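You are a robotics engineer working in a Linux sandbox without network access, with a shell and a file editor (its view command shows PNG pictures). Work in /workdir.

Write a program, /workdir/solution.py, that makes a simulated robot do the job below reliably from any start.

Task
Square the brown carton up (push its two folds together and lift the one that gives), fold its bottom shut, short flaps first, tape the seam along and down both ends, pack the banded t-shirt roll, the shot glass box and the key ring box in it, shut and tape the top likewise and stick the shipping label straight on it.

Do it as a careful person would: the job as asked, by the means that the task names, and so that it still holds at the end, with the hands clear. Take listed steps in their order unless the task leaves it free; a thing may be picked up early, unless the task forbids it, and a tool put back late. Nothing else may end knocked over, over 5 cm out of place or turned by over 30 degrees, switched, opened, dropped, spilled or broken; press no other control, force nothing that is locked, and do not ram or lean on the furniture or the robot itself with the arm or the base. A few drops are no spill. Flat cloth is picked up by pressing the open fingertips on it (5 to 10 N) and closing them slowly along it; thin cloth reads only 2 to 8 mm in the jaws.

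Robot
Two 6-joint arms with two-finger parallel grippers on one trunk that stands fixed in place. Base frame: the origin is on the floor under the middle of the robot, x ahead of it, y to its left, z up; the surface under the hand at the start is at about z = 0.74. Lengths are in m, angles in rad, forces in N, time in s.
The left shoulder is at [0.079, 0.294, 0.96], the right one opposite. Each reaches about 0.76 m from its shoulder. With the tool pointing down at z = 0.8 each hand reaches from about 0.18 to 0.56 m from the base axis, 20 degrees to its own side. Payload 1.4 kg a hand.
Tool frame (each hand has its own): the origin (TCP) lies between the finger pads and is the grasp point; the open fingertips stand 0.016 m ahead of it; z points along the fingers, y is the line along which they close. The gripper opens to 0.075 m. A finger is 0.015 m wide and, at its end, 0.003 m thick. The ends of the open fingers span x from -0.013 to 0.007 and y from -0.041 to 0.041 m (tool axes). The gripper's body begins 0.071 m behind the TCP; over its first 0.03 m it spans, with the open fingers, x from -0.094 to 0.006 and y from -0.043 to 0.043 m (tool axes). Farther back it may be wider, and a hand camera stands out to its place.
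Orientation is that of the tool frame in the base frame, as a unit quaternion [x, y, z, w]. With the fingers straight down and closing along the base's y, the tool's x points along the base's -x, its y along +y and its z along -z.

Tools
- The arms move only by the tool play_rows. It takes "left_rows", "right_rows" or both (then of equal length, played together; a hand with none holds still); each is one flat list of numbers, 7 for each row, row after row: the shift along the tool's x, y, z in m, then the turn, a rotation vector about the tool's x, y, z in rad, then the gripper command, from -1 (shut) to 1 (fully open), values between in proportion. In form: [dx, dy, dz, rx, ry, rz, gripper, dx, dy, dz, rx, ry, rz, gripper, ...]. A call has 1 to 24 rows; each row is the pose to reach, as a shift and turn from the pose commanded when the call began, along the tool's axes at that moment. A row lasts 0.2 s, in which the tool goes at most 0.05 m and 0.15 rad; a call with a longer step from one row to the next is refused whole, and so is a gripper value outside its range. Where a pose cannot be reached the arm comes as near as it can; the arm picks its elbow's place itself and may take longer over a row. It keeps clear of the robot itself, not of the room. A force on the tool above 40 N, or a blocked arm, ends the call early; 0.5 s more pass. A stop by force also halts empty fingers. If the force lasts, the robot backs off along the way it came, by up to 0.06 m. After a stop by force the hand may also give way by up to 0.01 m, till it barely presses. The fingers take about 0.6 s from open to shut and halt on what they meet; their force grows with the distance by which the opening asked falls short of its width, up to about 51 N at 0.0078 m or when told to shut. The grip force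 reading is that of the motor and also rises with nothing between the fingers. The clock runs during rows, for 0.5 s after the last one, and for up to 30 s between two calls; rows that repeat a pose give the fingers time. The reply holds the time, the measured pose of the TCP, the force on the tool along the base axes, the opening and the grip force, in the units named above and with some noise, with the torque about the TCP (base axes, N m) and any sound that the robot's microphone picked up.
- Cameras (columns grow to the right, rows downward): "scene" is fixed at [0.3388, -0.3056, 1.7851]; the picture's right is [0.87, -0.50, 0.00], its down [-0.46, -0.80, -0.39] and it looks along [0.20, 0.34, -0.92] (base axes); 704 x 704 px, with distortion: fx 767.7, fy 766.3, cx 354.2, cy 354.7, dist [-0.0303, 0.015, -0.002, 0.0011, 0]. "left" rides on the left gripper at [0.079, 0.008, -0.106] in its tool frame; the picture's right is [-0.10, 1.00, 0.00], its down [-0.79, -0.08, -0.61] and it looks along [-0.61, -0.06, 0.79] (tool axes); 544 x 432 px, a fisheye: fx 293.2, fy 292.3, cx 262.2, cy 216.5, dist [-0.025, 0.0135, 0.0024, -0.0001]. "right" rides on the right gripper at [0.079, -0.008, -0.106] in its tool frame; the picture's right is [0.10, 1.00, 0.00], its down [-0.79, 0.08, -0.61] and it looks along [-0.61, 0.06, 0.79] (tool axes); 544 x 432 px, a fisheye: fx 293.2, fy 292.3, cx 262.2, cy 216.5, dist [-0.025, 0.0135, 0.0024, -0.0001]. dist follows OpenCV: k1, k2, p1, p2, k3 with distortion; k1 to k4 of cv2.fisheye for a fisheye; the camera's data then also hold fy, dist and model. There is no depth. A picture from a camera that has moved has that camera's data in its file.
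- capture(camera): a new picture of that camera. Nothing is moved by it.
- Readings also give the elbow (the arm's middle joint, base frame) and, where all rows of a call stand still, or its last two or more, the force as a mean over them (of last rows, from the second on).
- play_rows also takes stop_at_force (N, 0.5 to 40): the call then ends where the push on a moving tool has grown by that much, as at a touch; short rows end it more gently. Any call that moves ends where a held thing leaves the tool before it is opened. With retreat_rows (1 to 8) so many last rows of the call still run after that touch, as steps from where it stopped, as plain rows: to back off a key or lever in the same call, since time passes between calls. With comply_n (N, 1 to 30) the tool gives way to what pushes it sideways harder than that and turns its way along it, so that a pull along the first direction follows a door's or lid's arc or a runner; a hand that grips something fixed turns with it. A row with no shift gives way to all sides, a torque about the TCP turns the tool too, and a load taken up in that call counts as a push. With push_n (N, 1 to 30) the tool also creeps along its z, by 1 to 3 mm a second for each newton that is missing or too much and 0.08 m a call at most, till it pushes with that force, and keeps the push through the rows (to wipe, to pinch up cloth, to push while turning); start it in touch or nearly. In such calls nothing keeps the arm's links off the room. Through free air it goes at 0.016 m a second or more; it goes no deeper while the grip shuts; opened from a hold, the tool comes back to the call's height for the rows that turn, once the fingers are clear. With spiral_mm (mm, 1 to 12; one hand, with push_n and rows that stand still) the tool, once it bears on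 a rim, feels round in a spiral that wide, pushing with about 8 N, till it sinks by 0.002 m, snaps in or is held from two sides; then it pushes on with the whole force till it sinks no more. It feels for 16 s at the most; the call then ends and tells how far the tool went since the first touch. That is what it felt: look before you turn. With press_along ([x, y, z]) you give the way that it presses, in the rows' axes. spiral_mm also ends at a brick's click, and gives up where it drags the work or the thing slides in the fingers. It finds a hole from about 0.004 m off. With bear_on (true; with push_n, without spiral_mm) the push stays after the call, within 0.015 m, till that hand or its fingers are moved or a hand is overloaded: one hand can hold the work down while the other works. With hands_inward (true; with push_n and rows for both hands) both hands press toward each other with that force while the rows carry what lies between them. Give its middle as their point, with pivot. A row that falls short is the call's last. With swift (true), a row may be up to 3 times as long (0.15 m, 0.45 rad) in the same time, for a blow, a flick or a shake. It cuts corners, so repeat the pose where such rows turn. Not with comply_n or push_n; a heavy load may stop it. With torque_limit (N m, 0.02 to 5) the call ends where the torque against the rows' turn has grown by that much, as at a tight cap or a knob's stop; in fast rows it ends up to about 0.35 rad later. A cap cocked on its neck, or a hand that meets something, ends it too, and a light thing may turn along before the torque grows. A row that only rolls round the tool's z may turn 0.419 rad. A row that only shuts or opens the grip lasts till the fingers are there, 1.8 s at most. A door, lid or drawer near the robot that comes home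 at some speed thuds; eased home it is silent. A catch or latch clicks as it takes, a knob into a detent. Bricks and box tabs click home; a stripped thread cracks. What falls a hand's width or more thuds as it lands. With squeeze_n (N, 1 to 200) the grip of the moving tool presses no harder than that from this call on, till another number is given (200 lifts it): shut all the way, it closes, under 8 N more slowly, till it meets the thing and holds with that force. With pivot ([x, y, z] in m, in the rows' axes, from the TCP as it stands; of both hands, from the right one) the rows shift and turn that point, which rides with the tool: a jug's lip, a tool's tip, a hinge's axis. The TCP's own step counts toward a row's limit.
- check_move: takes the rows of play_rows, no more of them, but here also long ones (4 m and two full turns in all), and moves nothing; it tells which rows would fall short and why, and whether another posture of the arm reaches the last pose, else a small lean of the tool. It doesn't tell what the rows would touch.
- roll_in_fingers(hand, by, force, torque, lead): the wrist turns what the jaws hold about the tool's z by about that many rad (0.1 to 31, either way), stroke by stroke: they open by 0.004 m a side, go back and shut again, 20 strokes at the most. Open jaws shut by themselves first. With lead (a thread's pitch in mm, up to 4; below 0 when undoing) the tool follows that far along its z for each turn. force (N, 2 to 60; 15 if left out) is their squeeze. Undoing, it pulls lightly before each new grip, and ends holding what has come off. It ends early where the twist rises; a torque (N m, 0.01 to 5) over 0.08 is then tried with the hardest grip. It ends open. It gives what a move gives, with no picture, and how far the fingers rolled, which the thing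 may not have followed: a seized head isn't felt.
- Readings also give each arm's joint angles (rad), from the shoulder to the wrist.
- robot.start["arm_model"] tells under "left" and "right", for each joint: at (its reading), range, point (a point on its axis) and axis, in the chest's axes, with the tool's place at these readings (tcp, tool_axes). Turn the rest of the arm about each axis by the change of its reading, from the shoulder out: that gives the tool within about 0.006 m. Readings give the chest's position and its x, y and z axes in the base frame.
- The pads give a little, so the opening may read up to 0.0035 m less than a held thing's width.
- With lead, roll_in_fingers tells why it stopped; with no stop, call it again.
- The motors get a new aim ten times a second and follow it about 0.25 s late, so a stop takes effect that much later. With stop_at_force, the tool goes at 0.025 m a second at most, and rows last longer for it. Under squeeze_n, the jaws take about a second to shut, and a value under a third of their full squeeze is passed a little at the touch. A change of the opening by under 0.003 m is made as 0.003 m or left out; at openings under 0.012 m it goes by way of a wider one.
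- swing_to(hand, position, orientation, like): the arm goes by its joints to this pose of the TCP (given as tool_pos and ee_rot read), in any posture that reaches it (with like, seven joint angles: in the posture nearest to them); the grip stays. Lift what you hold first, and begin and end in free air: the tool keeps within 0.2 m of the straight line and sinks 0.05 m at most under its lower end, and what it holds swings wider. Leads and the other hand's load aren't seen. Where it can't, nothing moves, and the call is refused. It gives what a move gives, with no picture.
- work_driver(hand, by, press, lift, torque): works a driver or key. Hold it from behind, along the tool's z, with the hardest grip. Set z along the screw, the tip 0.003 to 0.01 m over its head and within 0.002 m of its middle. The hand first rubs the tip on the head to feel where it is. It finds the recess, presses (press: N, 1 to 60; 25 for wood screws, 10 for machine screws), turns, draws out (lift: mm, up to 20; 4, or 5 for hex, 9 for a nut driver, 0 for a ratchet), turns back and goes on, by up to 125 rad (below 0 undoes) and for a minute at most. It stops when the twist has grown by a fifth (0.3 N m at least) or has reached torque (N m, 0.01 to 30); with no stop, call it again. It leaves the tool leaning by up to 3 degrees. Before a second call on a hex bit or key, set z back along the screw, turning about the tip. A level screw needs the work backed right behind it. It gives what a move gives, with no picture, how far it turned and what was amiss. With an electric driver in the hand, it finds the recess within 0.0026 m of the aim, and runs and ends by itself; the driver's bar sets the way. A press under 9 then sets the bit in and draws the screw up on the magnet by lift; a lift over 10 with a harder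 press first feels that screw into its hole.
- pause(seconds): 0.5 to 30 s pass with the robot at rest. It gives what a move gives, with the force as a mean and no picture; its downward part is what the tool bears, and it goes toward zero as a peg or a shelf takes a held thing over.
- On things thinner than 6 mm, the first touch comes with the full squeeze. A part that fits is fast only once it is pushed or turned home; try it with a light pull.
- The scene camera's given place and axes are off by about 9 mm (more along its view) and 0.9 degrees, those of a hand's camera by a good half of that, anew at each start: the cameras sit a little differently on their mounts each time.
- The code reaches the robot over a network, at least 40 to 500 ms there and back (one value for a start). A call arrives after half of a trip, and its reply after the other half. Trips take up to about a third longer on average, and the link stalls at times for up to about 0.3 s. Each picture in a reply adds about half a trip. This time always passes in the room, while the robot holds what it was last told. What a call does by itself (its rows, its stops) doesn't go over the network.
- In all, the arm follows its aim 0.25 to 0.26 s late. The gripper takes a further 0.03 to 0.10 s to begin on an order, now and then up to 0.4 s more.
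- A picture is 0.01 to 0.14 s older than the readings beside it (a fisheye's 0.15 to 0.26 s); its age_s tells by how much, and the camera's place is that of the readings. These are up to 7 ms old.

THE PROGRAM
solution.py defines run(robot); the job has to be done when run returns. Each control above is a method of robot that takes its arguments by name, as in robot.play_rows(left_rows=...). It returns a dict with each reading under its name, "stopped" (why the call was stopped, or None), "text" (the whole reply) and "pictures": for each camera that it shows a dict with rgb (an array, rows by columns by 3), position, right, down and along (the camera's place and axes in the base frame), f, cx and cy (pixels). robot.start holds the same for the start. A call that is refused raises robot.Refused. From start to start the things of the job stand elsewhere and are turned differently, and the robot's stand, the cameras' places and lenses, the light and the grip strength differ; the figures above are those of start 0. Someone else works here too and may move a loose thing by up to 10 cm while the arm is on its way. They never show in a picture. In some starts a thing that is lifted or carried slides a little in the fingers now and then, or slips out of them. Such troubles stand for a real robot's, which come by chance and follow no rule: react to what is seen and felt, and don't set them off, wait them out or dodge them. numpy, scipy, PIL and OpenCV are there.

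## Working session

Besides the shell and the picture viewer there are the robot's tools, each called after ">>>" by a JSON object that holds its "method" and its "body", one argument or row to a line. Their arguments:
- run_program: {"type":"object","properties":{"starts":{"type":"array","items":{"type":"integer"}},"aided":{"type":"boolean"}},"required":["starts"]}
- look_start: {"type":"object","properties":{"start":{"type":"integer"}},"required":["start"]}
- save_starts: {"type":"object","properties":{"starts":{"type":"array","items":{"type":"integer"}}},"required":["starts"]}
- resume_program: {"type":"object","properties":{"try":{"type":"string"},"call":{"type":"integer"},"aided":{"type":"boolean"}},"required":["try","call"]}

Start 0 reads:
time: 0.0
left_tool_pos: [0.3395, 0.2002, 0.9549]
left_ee_rot: [0.0, 1.0, -0.003, -0.002]
left_force: [0.2, 0.5, 0.2]
left_ft_torque: [-0.01, -0.02, -0.01]
left_finger_gap: 0.0751
left_grasp_force: 0.0
left_joint angles: [0.297, 0.26, 0.0, 1.63, 1.253, 1.564, 0.297]
left_elbow: [0.1439, 0.274, 1.215]
right_tool_pos: [0.2801, -0.4399, 0.9526]
right_ee_rot: [0.001, 1.0, -0.007, -0.002]
right_force: [-0.5, -0.3, 0.1]
right_ft_torque: [-0.04, 0.02, 0.01]
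right_finger_gap: 0.0751
right_grasp_force: 0.1
right_joint angles: [-0.48, 0.105, 0.0, 1.824, 1.211, 1.585, -0.478]
right_elbow: [0.102, -0.322, 1.2231]
chest position: [0.0, -0.0001, 0.96]
chest axes: [[1.0, 0.0, 0.0], [0.0, 1.0, 0.0], [0.0, 0.0, 1.0]]
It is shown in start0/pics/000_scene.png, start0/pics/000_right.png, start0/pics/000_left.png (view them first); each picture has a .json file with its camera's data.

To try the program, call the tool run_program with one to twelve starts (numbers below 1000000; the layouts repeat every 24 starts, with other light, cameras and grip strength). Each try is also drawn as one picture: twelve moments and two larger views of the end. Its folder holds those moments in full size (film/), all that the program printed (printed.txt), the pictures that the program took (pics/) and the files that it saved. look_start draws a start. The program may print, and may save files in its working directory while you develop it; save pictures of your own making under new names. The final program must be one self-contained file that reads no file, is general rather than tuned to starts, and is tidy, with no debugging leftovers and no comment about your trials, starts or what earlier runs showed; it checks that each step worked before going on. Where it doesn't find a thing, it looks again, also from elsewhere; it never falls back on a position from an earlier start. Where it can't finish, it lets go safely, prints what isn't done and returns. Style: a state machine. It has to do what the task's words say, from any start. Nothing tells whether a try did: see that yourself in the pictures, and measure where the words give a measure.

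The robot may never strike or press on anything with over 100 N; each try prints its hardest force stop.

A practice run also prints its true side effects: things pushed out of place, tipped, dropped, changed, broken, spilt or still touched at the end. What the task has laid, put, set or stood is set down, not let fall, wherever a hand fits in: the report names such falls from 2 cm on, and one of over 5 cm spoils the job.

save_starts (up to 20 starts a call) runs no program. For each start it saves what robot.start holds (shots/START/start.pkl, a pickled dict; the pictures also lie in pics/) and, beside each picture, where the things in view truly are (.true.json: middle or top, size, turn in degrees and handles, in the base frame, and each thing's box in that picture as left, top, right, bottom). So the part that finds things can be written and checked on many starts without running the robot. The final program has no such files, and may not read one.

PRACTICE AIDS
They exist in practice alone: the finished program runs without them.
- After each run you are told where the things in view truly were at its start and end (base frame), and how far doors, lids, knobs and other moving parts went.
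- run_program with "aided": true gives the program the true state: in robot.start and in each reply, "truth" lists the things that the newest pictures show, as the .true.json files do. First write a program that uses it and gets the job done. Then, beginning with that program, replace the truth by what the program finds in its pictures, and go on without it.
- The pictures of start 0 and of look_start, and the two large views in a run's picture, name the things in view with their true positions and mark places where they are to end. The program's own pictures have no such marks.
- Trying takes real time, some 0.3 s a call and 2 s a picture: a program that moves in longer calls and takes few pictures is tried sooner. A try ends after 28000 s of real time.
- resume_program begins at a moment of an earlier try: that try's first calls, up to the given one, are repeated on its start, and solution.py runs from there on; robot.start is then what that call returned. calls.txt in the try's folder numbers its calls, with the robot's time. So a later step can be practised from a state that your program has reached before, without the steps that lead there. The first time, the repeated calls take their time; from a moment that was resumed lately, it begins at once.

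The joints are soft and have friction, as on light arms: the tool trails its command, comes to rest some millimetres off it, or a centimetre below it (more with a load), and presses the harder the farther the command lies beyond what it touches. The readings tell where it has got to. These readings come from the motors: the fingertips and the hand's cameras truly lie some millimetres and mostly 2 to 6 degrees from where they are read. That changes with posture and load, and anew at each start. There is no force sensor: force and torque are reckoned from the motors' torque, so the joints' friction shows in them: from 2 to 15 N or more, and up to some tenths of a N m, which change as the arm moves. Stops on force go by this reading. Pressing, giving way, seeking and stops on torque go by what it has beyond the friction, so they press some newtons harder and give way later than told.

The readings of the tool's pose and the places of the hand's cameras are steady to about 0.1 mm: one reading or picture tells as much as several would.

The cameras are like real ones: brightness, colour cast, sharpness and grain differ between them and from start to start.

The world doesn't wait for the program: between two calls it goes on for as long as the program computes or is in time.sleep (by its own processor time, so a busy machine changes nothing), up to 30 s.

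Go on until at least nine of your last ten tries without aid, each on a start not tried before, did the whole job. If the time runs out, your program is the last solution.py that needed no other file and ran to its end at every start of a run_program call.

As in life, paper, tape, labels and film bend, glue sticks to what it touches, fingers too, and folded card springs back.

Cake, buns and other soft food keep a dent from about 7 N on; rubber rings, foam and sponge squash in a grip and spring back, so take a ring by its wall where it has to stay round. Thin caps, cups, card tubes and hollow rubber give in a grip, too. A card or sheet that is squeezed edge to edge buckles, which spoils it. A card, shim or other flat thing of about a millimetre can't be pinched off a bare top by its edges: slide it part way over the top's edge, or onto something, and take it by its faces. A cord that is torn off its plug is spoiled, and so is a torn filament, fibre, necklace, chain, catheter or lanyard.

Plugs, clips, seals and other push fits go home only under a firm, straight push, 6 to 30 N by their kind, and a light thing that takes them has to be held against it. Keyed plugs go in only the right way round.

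```bash
cd /workdir; ls -laR . | head -50; nproc; free -g; python3 -V; python3 -c "import cv2, scipy, numpy; print(cv2.__version__, scipy.__version__, numpy.__version__)"
```

```text
.:
total 16
drwxr-xr-x  4 agent agent 4096 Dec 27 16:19 .
drwxr-xr-x 22 root  root  4096 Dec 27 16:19 ..
drwxr-xr-x  2 agent agent 4096 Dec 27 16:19 pics
drwxr-xr-x  3 agent agent 4096 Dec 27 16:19 start0

./pics:
total 8
drwxr-xr-x 2 agent agent 4096 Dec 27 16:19 .
drwxr-xr-x 4 agent agent 4096 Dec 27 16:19 ..

./start0:
total 12
drwxr-xr-x 3 agent agent 4096 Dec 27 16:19 .
drwxr-xr-x 4 agent agent 4096 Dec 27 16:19 ..
drwxr-xr-x 2 agent agent 4096 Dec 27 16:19 pics

./start0/pics:
total 1304
drwxr-xr-x 2 agent agent   4096 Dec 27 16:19 .
drwxr-xr-x 3 agent agent   4096 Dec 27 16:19 ..
-rw-r--r-- 1 agent agent    275 Jan  1  1970 000_left.json
-rw-r--r-- 1 agent agent 308655 Jan  1  1970 000_left.png
-rw-r--r-- 1 agent agent    276 Jan  1  1970 000_right.json
-rw-r--r-- 1 agent agent 338708 Jan  1  1970 000_right.png
-rw-r--r-- 1 agent agent    276 Jan  1  1970 000_scene.json
-rw-r--r-- 1 agent agent 661104 Jan  1  1970 000_scene.png
2
               total        used        free      shared  buff/cache   available
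Mem:               3           0           3           0           0           3
Swap:              0           0           0
Python 3.13.15
4.12.0 1.16.1 2.3.5
```

View /workdir/start0/pics/000_scene.png

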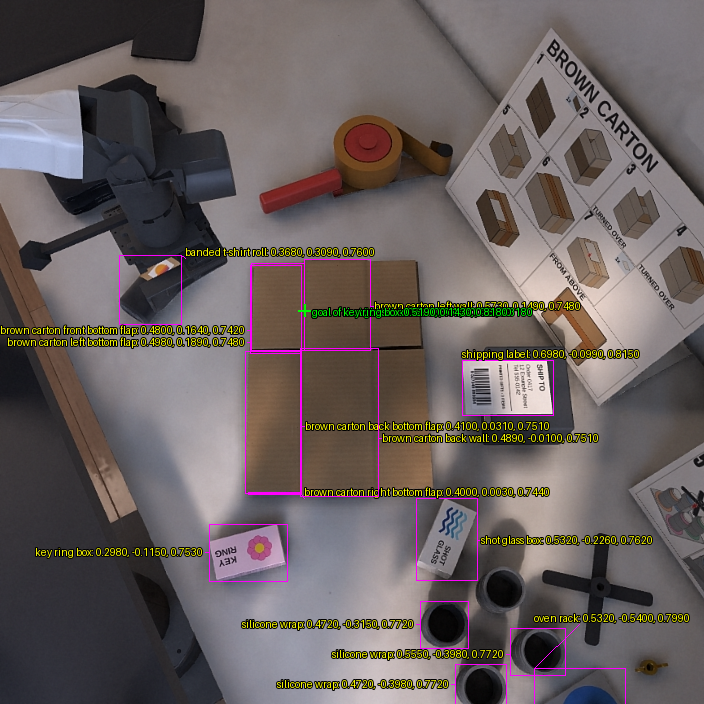

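View /workdir/start0/pics/000_left.png

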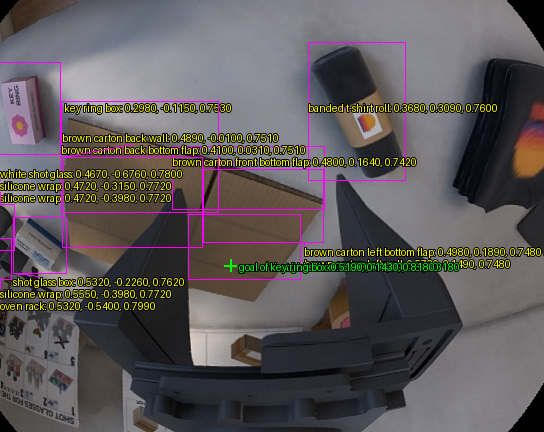

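View /workdir/start0/pics/000_right.png

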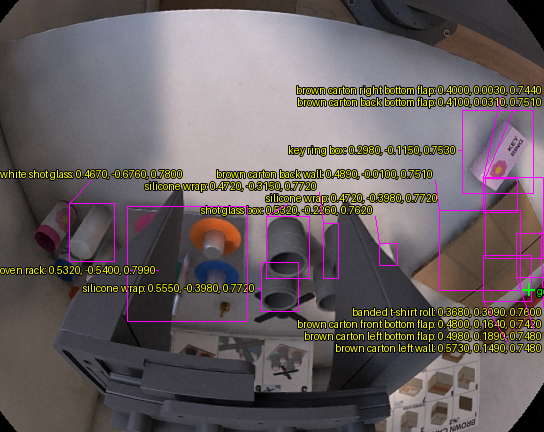

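>>> {"method": "save_starts", "body": {
  "starts": [0,1,2,3,4,5,6,7,8,9,10,11]
}}

```text
shots/0: start.pkl, pics/000_scene.true.json, pics/000_right.true.json, pics/000_left.true.json
shots/1: start.pkl, pics/000_scene.true.json, pics/000_right.true.json, pics/000_left.true.json
shots/2: start.pkl, pics/000_scene.true.json, pics/000_right.true.json, pics/000_left.true.json
shots/3: start.pkl, pics/000_scene.true.json, pics/000_right.true.json, pics/000_left.true.json
shots/4: start.pkl, pics/000_scene.true.json, pics/000_right.true.json, pics/000_left.true.json
shots/5: start.pkl, pics/000_scene.true.json, pics/000_right.true.json, pics/000_left.true.json
shots/6: start.pkl, pics/000_scene.true.json, pics/000_right.true.json, pics/000_left.true.json
shots/7: start.pkl, pics/000_scene.true.json, pics/000_right.true.json, pics/000_left.true.json
shots/8: start.pkl, pics/000_scene.true.json, pics/000_right.true.json, pics/000_left.true.json
shots/9: start.pkl, pics/000_scene.true.json, pics/000_right.true.json, pics/000_left.true.json
shots/10: start.pkl, pics/000_scene.true.json, pics/000_right.true.json, pics/000_left.true.json
shots/11: start.pkl, pics/000_scene.true.json, pics/000_right.true.json, pics/000_left.true.json
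```

```bash
cd /workdir; cat start0/pics/*.json; ls -R . | head -80
```

```text
{"position": [0.2602, 0.2084, 1.0613], "right": [0.0982, 0.9951, -0.0063], "down": [0.7896, -0.0741, 0.609], "along": [0.6056, -0.0648, -0.7932], "f": 293.2, "cx": 262.2, "cy": 216.5, "fy": 292.3, "dist": [-0.025, 0.0135, 0.0024, -0.0001], "model": "fisheye", "age_s": 0.189}{"position": [0.2013, -0.4464, 1.0604], "right": [-0.0943, 0.9955, -0.0132], "down": [0.7903, 0.0829, 0.6072], "along": [0.6055, 0.0468, -0.7945], "f": 293.2, "cx": 262.2, "cy": 216.5, "fy": 292.3, "dist": [-0.025, 0.0135, 0.0024, -0.0001], "model": "fisheye", "age_s": 0.229}{"position": [0.3388, -0.3056, 1.7851], "right": [0.8653, -0.5013, 0.0], "down": [-0.4616, -0.7967, -0.3901], "along": [0.1955, 0.3375, -0.9208], "f": 767.7, "cx": 354.2, "cy": 354.7, "fy": 766.3, "dist": [-0.0303, 0.015, -0.002, 0.0011, 0], "model": "radial", "age_s": 0.043}.:
pics
shots
start0

./pics:

./shots:
0
1
10
11
2
3
4
5
6
7
8
9

./shots/0:
pics
start.pkl

./shots/0/pics:
000_left.json
000_left.png
000_left.true.json
000_right.json
000_right.png
000_right.true.json
000_scene.json
000_scene.png
000_scene.true.json

./shots/1:
pics
start.pkl

./shots/1/pics:
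000_left.json
000_left.png
000_left.true.json
000_right.json
000_right.png
000_right.true.json
000_scene.json
000_scene.png
000_scene.true.json

./shots/10:
pics
start.pkl

./shots/10/pics:
000_left.json
000_left.png
000_left.true.json
000_right.json
000_right.png
000_right.true.json
000_scene.json
000_scene.png
000_scene.true.json

./shots/11:
pics
start.pkl

./shots/11/pics:
000_left.json
000_left.png
000_left.true.json
000_right.json
000_right.png
000_right.true.json
000_scene.json
000_scene.png
000_scene.true.json
```

```bash
cd /workdir; cat shots/0/pics/000_scene.true.json; echo; python3 -c "
import pickle
d=pickle.load(open('shots/0/start.pkl','rb'))
for k,v in d.items():
    if k=='pictures':
        for c,p in v.items(): print(c,{a:(b if a!='rgb' else b.shape) for a,b in p.items()})
    else: print(k,':',v)
"
```

```text
{"time_s": 0.0, "things": [{"name": "banded t-shirt roll", "centre": [0.368, 0.309, 0.76], "size": [0.15, 0.054, 0.04], "yaw": 27.0, "tilt": 0, "foot_top_z": [0.74, 0.78], "box": [119, 255, 181, 324]}, {"name": "brown carton inside", "top": [0.519, 0.143, 0.818], "size": [0.198, 0.138], "yaw": -118.0}, {"name": "shot glass box", "centre": [0.532, -0.226, 0.762], "size": [0.088, 0.045, 0.045], "yaw": -144.0, "tilt": 0, "foot_top_z": [0.74, 0.785], "box": [416, 498, 477, 580]}, {"name": "key ring box", "centre": [0.298, -0.115, 0.753], "size": [0.09, 0.05, 0.026], "yaw": 166.0, "tilt": 0, "foot_top_z": [0.74, 0.766], "box": [209, 524, 287, 581]}, {"name": "shipping label", "centre": [0.698, -0.099, 0.815], "size": [0.076, 0.114, 0.0], "yaw": -119.0, "tilt": 0, "foot_top_z": [0.814, 0.816], "box": [462, 360, 553, 415]}, {"name": "brown carton front bottom flap", "centre": [0.48, 0.164, 0.742], "handles": [[0.47, 0.208, 0.742]], "moves": "turns",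 "axis": [0.47, 0.89, 0.0], "pivot": [0.514, 0.146, 0.742], "now": 0.0, "shut_open": [90.0, 0.0], "box": [250, 265, 301, 353]}, {"name": "brown carton left bottom flap", "centre": [0.498, 0.189, 0.748], "handles": [[0.46, 0.181, 0.749]], "moves": "turns", "axis": [-0.47, -0.88, 0.03], "pivot": [0.531, 0.171, 0.748], "now": 0.0, "shut_open": [90.0, 0.0], "box": [251, 263, 304, 350]}, {"name": "silicone wrap", "centre": [0.472, -0.398, 0.772], "size": [0.052, 0.051, 0.064], "yaw": -90.0, "tilt": 0, "foot_top_z": [0.74, 0.804], "box": [455, 664, 506, 710]}, {"name": "brown carton back bottom flap", "centre": [0.41, 0.031, 0.751], "handles": [[0.368, 0.015, 0.751]], "moves": "turns", "axis": [-0.47, -0.89, 0.0], "pivot": [0.444, 0.013, 0.751], "now": 0.0, "shut_open": [90.0, 0.0], "box": [245, 351, 301, 493]}, {"name": "silicone wrap", "centre": [0.472, -0.315, 0.772], "size": [0.052, 0.051, 0.064], "yaw": -90.0, "tilt": 0, "foot_top_z": [0.74, 0.804], "box": [420, 601, 468, 648]}, {"name": "brown carton right bottom flap", "centre": [0.4, 0.003, 0.744], "handles": [[0.385, 0.038, 0.744]], "moves": "turns", "axis": [0.47, 0.88, -0.03], "pivot": [0.434, -0.015, 0.744], "now": -0.0, "shut_open": [90.0, 0.0], "box": [248, 492, 300, 494]}, {"name": "brown carton left wall", "centre": [0.573, 0.149, 0.748], "moves": "turns", "axis": [-0.89, 0.47, 0.0], "pivot": [0.538, 0.083, 0.749], "now": 2.0, "shut_open": [90.0, 0.0], "box": [304, 259, 370, 350]}, {"name": "brown carton back wall", "centre": [0.489, -0.01, 0.751], "moves": "turns", "axis": [-0.89, 0.47, 0.0], "pivot": [0.44, -0.103, 0.749], "now": 178.0, "shut_open": [90.0, 0.0], "box": [300, 348, 378, 496]}, {"name": "silicone wrap", "centre": [0.555, -0.398, 0.772], "size": [0.052, 0.051, 0.064], "yaw": -90.0, "tilt": 0, "foot_top_z":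 [0.74, 0.804], "box": [510, 628, 565, 675]}, {"name": "oven rack", "centre": [0.532, -0.54, 0.799], "size": [0.17, 0.17, 0.118], "yaw": -90.0, "tilt": 0, "foot_top_z": [0.74, 0.858], "box": [534, 668, 625, 710]}, {"name": "white shot glass", "centre": [0.467, -0.676, 0.78], "size": [0.038, 0.038, 0.08], "yaw": -90.0, "tilt": 0, "foot_top_z": [0.74, 0.82]}]}
stopped : None
text : time: 0.0
left_tool_pos: [0.3395, 0.2002, 0.9549]
left_ee_rot: [0.0, 1.0, -0.003, -0.002]
left_force: [0.2, 0.5, 0.2]
left_ft_torque: [-0.01, -0.02, -0.01]
left_finger_gap: 0.0751
left_grasp_force: 0.0
left_joint angles: [0.297, 0.26, 0.0, 1.63, 1.253, 1.564, 0.297]
left_elbow: [0.1439, 0.274, 1.215]
right_tool_pos: [0.2801, -0.4399, 0.9526]
right_ee_rot: [0.001, 1.0, -0.007, -0.002]
right_force: [-0.5, -0.3, 0.1]
right_ft_torque: [-0.04, 0.02, 0.01]
right_finger_gap: 0.0751
right_grasp_force: 0.1
right_joint angles: [-0.48, 0.105, 0.0, 1.824, 1.211, 1.585, -0.478]
right_elbow: [0.102, -0.322, 1.2231]
chest position: [0.0, -0.0001, 0.96]
chest axes: [[1.0, 0.0, 0.0], [0.0, 1.0, 0.0], [0.0, 0.0, 1.0]]
time : 0.0
left_tool_pos : [0.3395, 0.2002, 0.9549]
left_ee_rot : [0.0, 1.0, -0.003, -0.002]
left_force : [0.2, 0.5, 0.2]
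left_ft_torque : [-0.01, -0.02, -0.01]
left_finger_gap : 0.0751
left_grasp_force : 0.0
left_joint angles : [0.297, 0.26, 0.0, 1.63, 1.253, 1.564, 0.297]
left_elbow : [0.1439, 0.274, 1.215]
right_tool_pos : [0.2801, -0.4399, 0.9526]
right_ee_rot : [0.001, 1.0, -0.007, -0.002]
right_force : [-0.5, -0.3, 0.1]
right_ft_torque : [-0.04, 0.02, 0.01]
right_finger_gap : 0.0751
right_grasp_force : 0.1
right_joint angles : [-0.48, 0.105, 0.0, 1.824, 1.211, 1.585, -0.478]
right_elbow : [0.102, -0.322, 1.2231]
chest position : [0.0, -0.0001, 0.96]
chest axes : [[1.0, 0.0, 0.0], [0.0, 1.0, 0.0], [0.0, 0.0, 1.0]]
scene {'position': array([ 0.3388, -0.3056,  1.7851]), 'right': array([ 0.8653, -0.5013,  0.    ]), 'down': array([-0.4616, -0.7967, -0.3901]), 'along': array([ 0.1955,  0.3375, -0.9208]), 'f': 767.7, 'cx': 354.2, 'cy': 354.7, 'fy': 766.3, 'dist': array([-0.0303,  0.015 , -0.002 ,  0.0011,  0.    ]), 'model': 'radial', 'age_s': 0.043, 'rgb': (704, 704, 3)}
right {'position': array([ 0.2013, -0.4464,  1.0604]), 'right': array([-0.0943,  0.9955, -0.0132]), 'down': array([0.7903, 0.0829, 0.6072]), 'along': array([ 0.6055,  0.0468, -0.7945]), 'f': 293.2, 'cx': 262.2, 'cy': 216.5, 'fy': 292.3, 'dist': array([-0.025 ,  0.0135,  0.0024, -0.0001]), 'model': 'fisheye', 'age_s': 0.229, 'rgb': (432, 544, 3)}
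left {'position': array([0.2602, 0.2084, 1.0613]), 'right': array([ 0.0982,  0.9951, -0.0063]), 'down': array([ 0.7896, -0.0741,  0.609 ]), 'along': array([ 0.6056, -0.0648, -0.7932]), 'f': 293.2, 'cx': 262.2, 'cy': 216.5, 'fy': 292.3, 'dist': array([-0.025 ,  0.0135,  0.0024, -0.0001]), 'model': 'fisheye', 'age_s': 0.189, 'rgb': (432, 544, 3)}
arm_model : {'left': {'at': [0.29636, 0.26023, 0.0, 1.63101, 1.25297, 1.56434, 0.29636], 'range': [[-2.58309, 3.01942], [-1.53589, 2.05949], [0.0, 0.0], [0.03491, 3.05433], [-1.53589, 1.53589], [0.03491, 3.10669], [-2.05949, 2.05949]], 'point': [[0.06, 0.3, -0.0409], [0.0791, 0.2941, 0.0], [0.0791, 0.2941, 0.0], [0.1441, 0.2743, 0.2551], [0.3846, 0.2009, 0.2349], [0.4222, 0.1894, 0.1608], [0.3842, 0.2008, 0.1256]], 'axis': [[0.0, 0.0, -1.0], [0.292, 0.9564, 0.0], [0.0, 0.0, 0.0], [0.292, 0.9564, 0.0], [0.292, 0.9564, 0.0], [0.9564, -0.292, -0.0025], [0.0043, 0.0054, 1.0]], 'slides': [False, False, False, False, False, False, False], 'tcp': [0.3397, 0.2001, -0.0052], 'tool_axes': [[-1.0, 0.0, 0.0043], [0.0, 1.0, -0.0054], [-0.0043, -0.0054, -1.0]]}, 'right': {'at': [-0.47962, 0.10524, 0.0, 1.82352, 1.21056, 1.58458, -0.47735], 'range': [[-2.58309, 3.01942], [-1.53589, 2.05949], [0.0, 0.0], [0.03491, 3.05433], [-1.53589, 1.53589], [0.03491, 3.10669], [-2.05949, 2.05949]], 'point': [[0.06, -0.3, -0.0409], [0.0778, -0.3092, 0.0], [0.0778, -0.3092, 0.0], [0.1023, -0.322, 0.2625], [0.3246, -0.4376, 0.2329], [0.3598, -0.4559, 0.159], [0.3246, -0.4381, 0.1236]], 'axis': [[0.0, 0.0, 1.0], [0.4614, 0.8872, 0.0], [0.0, 0.0, 0.0], [0.4614, 0.8872, 0.0], [0.4614, 0.8872, 0.0], [-0.8872, 0.4614, -0.0024], [-0.0043, -0.0134, -0.9999]], 'slides': [False, False, False, False, False, False, False], 'tcp': [0.28, -0.4398, -0.0072], 'tool_axes': [[-1.0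, 0.0022, 0.0042], [0.0022, 0.9999, -0.0134], [-0.0043, -0.0134, -0.9999]]}}
```

>>> {"method": "save_starts", "body": {
  "starts": [12,13,14,15,16,17,18,19,20,21,22,23]
}}

```text
shots/12: start.pkl, pics/000_scene.true.json, pics/000_right.true.json, pics/000_left.true.json
shots/13: start.pkl, pics/000_scene.true.json, pics/000_right.true.json, pics/000_left.true.json
shots/14: start.pkl, pics/000_scene.true.json, pics/000_right.true.json, pics/000_left.true.json
shots/15: start.pkl, pics/000_scene.true.json, pics/000_right.true.json, pics/000_left.true.json
shots/16: start.pkl, pics/000_scene.true.json, pics/000_right.true.json, pics/000_left.true.json
shots/17: start.pkl, pics/000_scene.true.json, pics/000_right.true.json, pics/000_left.true.json
shots/18: start.pkl, pics/000_scene.true.json, pics/000_right.true.json, pics/000_left.true.json
shots/19: start.pkl, pics/000_scene.true.json, pics/000_right.true.json, pics/000_left.true.json
shots/20: start.pkl, pics/000_scene.true.json, pics/000_right.true.json, pics/000_left.true.json
shots/21: start.pkl, pics/000_scene.true.json, pics/000_right.true.json, pics/000_left.true.json
shots/22: start.pkl, pics/000_scene.true.json, pics/000_right.true.json, pics/000_left.true.json
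shots/23: start.pkl, pics/000_scene.true.json, pics/000_right.true.json, pics/000_left.true.json
```

View /workdir/shots/0/pics/000_scene.png

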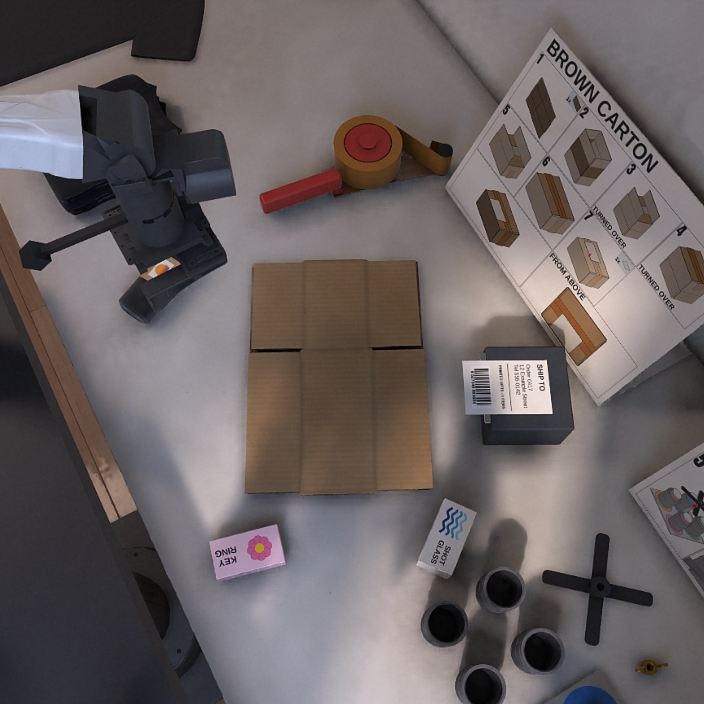

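```bash
cd /workdir; mkdir -p tmp; cat > tmp/mont.py <<'E'
import cv2,numpy as np
for g in range(4):
    ims=[]
    for s in range(g*6,g*6+6):
        im=cv2.imread(f'shots/{s}/pics/000_scene.png')
        im=cv2.resize(im,(600,600),interpolation=cv2.INTER_AREA)
        cv2.putText(im,str(s),(10,30),0,1,(0,255,0),2)
        ims.append(im)
    cv2.imwrite(f'tmp/m{g}.png',np.vstack([np.hstack(ims[:3]),np.hstack(ims[3:])]))
im=cv2.imread('shots/0/pics/000_scene.png')
cv2.imwrite('tmp/sheet.png',cv2.resize(im[20:420,430:704],None,fx=3.2,fy=3.2,interpolation=cv2.INTER_CUBIC))
E
python3 tmp/mont.py
```

```text
(no output)
```

View /workdir/tmp/m0.png

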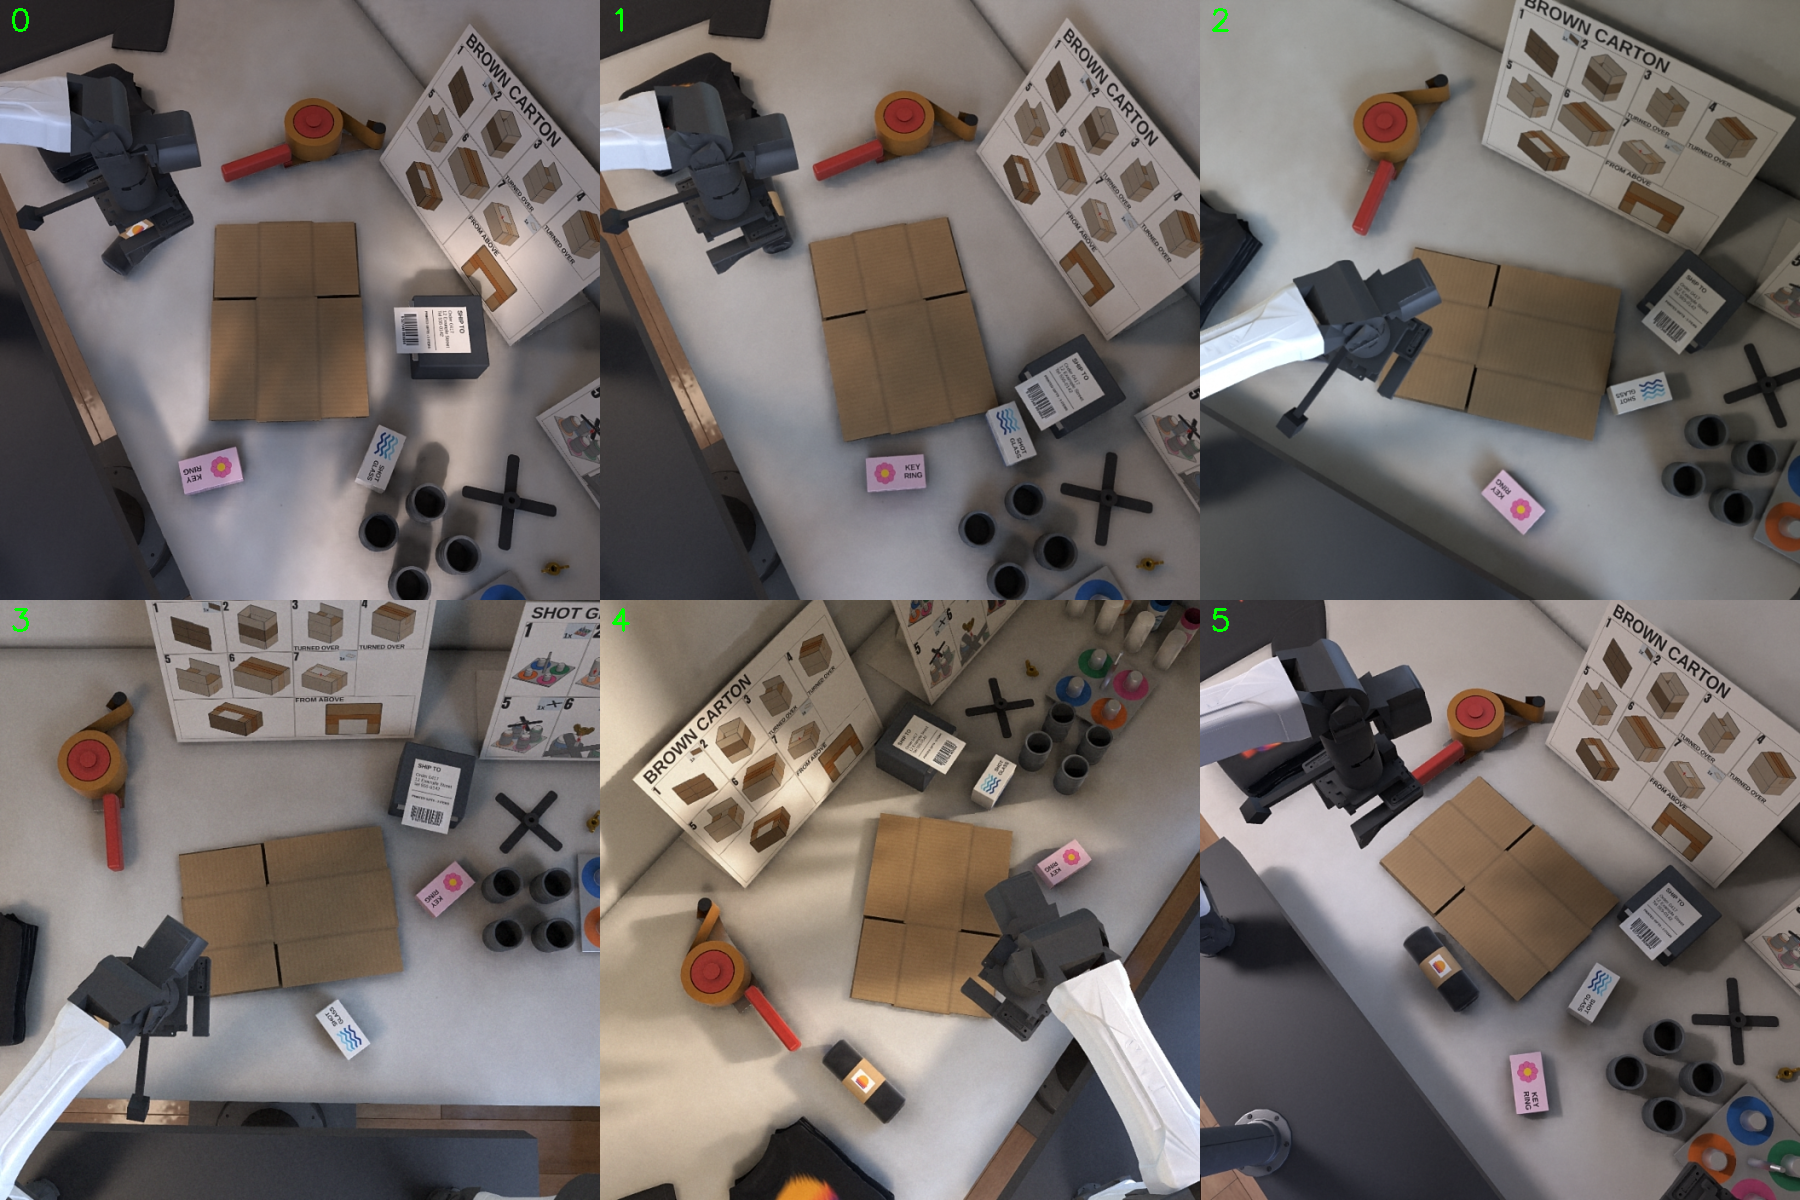

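View /workdir/tmp/m1.png

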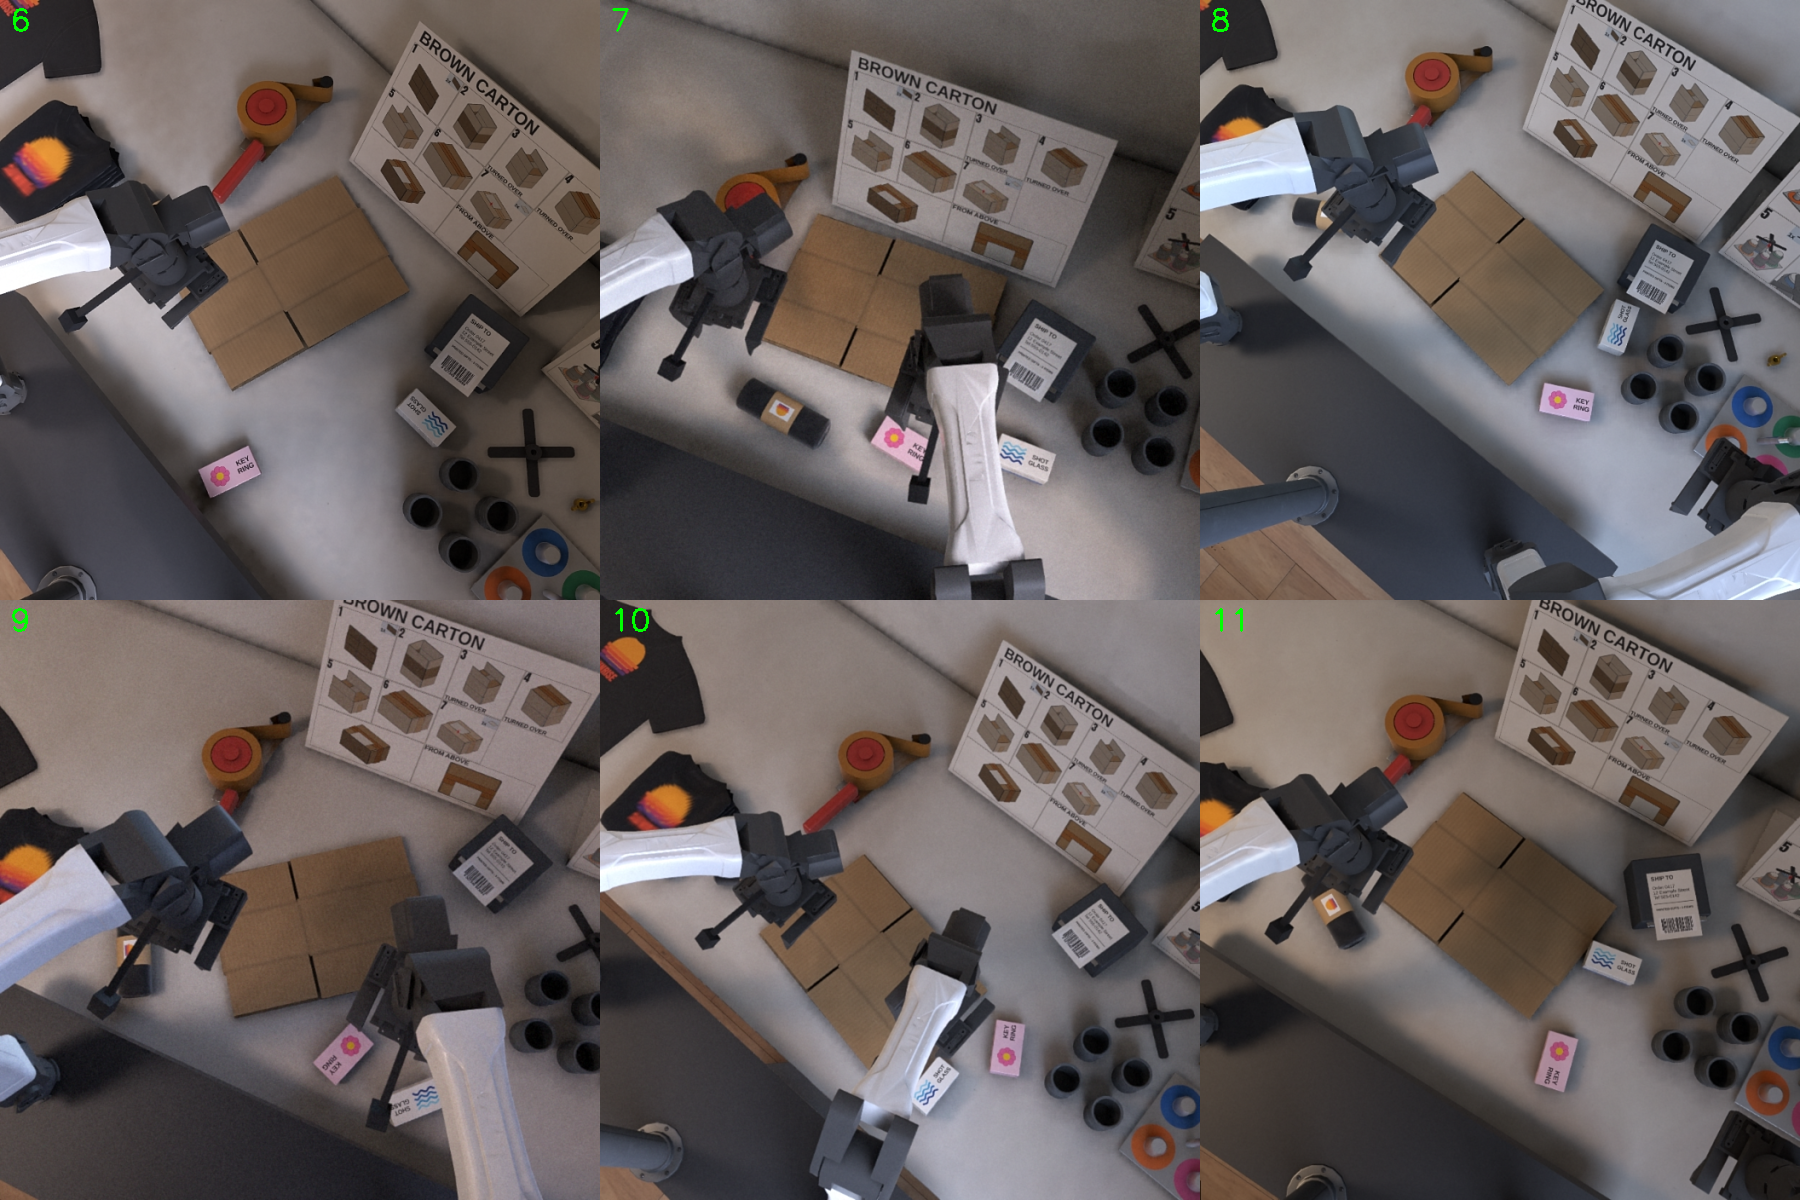

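View /workdir/tmp/sheet.png

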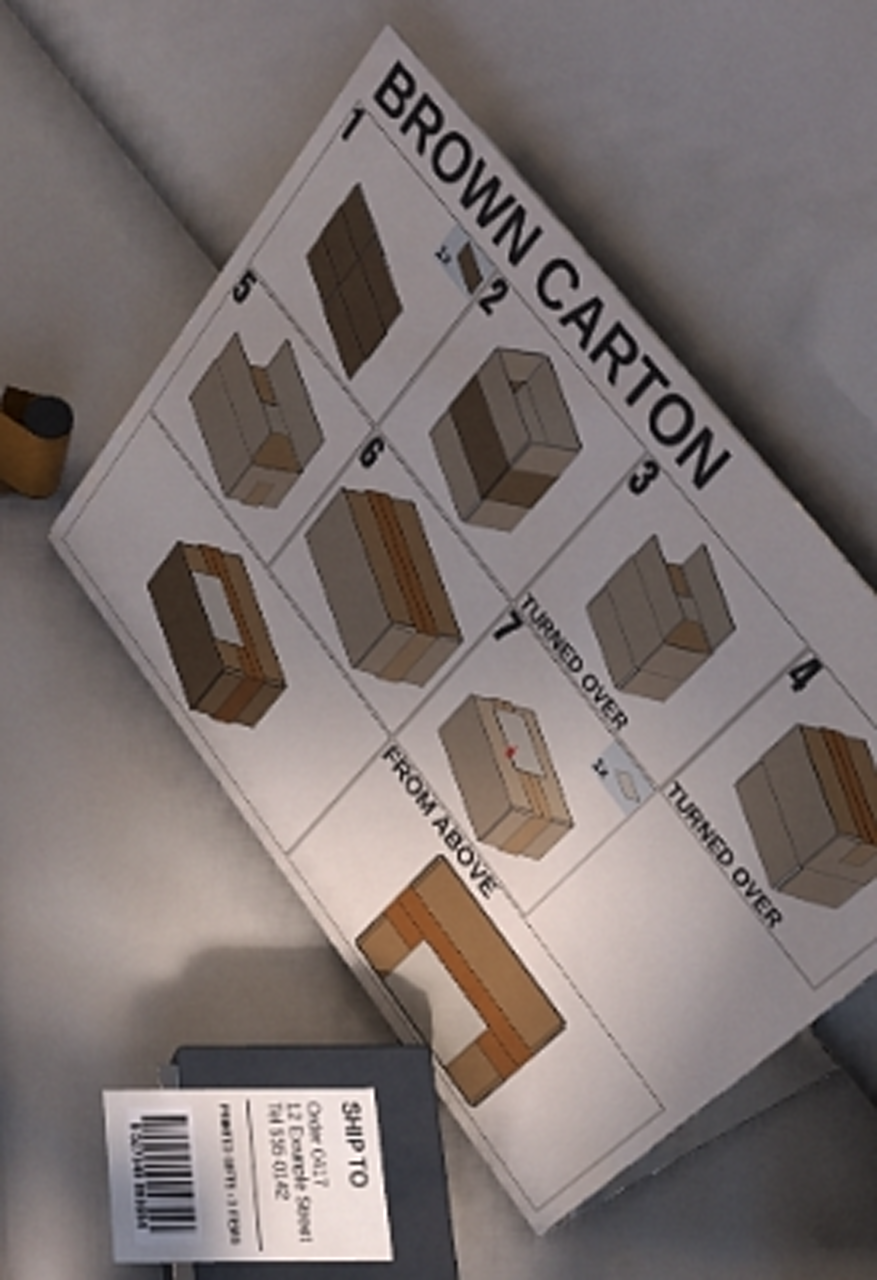

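```bash
cd /workdir; cat > tmp/tab.py <<'E'
import json,pickle,numpy as np
names=set()
for s in range(24):
    T={}
    for c in ['scene','left','right']:
        for t in json.load(open(f'shots/{s}/pics/000_{c}.true.json'))['things']:
            T.setdefault(t['name'],t); names.add(t['name'])
    d=pickle.load(open(f'shots/{s}/start.pkl','rb'))
    def f(n):
        t=T.get(n)
        if not t: return '-'
        return str(t.get('centre',t.get('top')))+str(t.get('yaw'))
    print(s,'in',f('brown carton inside'),T['brown carton inside']['size'],'roll',f('banded t-shirt roll'),'shot',f('shot glass box'),'key',f('key ring box'),'lab',f('shipping label'))
    print('    L',d['left_tool_pos'],'R',d['right_tool_pos'],'chest',d['chest position'],'cam',d['pictures']['scene']['position'],d['pictures']['scene']['f'], 'back', T['brown carton back wall']['centre'])
print(names)
E
python3 tmp/tab.py
```

```text
0 in [0.519, 0.143, 0.818]-118.0 [0.198, 0.138] roll [0.368, 0.309, 0.76]27.0 shot [0.532, -0.226, 0.762]-144.0 key [0.298, -0.115, 0.753]166.0 lab [0.698, -0.099, 0.815]-119.0
    L [0.3395, 0.2002, 0.9549] R [0.2801, -0.4399, 0.9526] chest [0.0, -0.0001, 0.96] cam [ 0.3388 -0.3056  1.7851] 767.7 back [0.489, -0.01, 0.751]
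1 in [0.511, 0.166, 0.818]-107.0 [0.198, 0.138] roll [0.426, 0.372, 0.76]81.0 shot [0.591, -0.168, 0.762]-99.0 key [0.406, -0.133, 0.753]-25.0 lab [0.681, -0.152, 0.815]-90.0Traceback (most recent call last):
  File "/workdir/tmp/tab.py", line 14, in <module>
    print('    L',d['left_tool_pos'],'R',d['right_tool_pos'],'chest',d['chest position'],'cam',d['pictures']['scene']['position'],d['pictures']['scene']['f'], 'back', T['brown carton back wall']['centre'])
                                                                                                                                                                       ~^^^^^^^^^^^^^^^^^^^^^^^^^^
KeyError: 'brown carton back wall'
```

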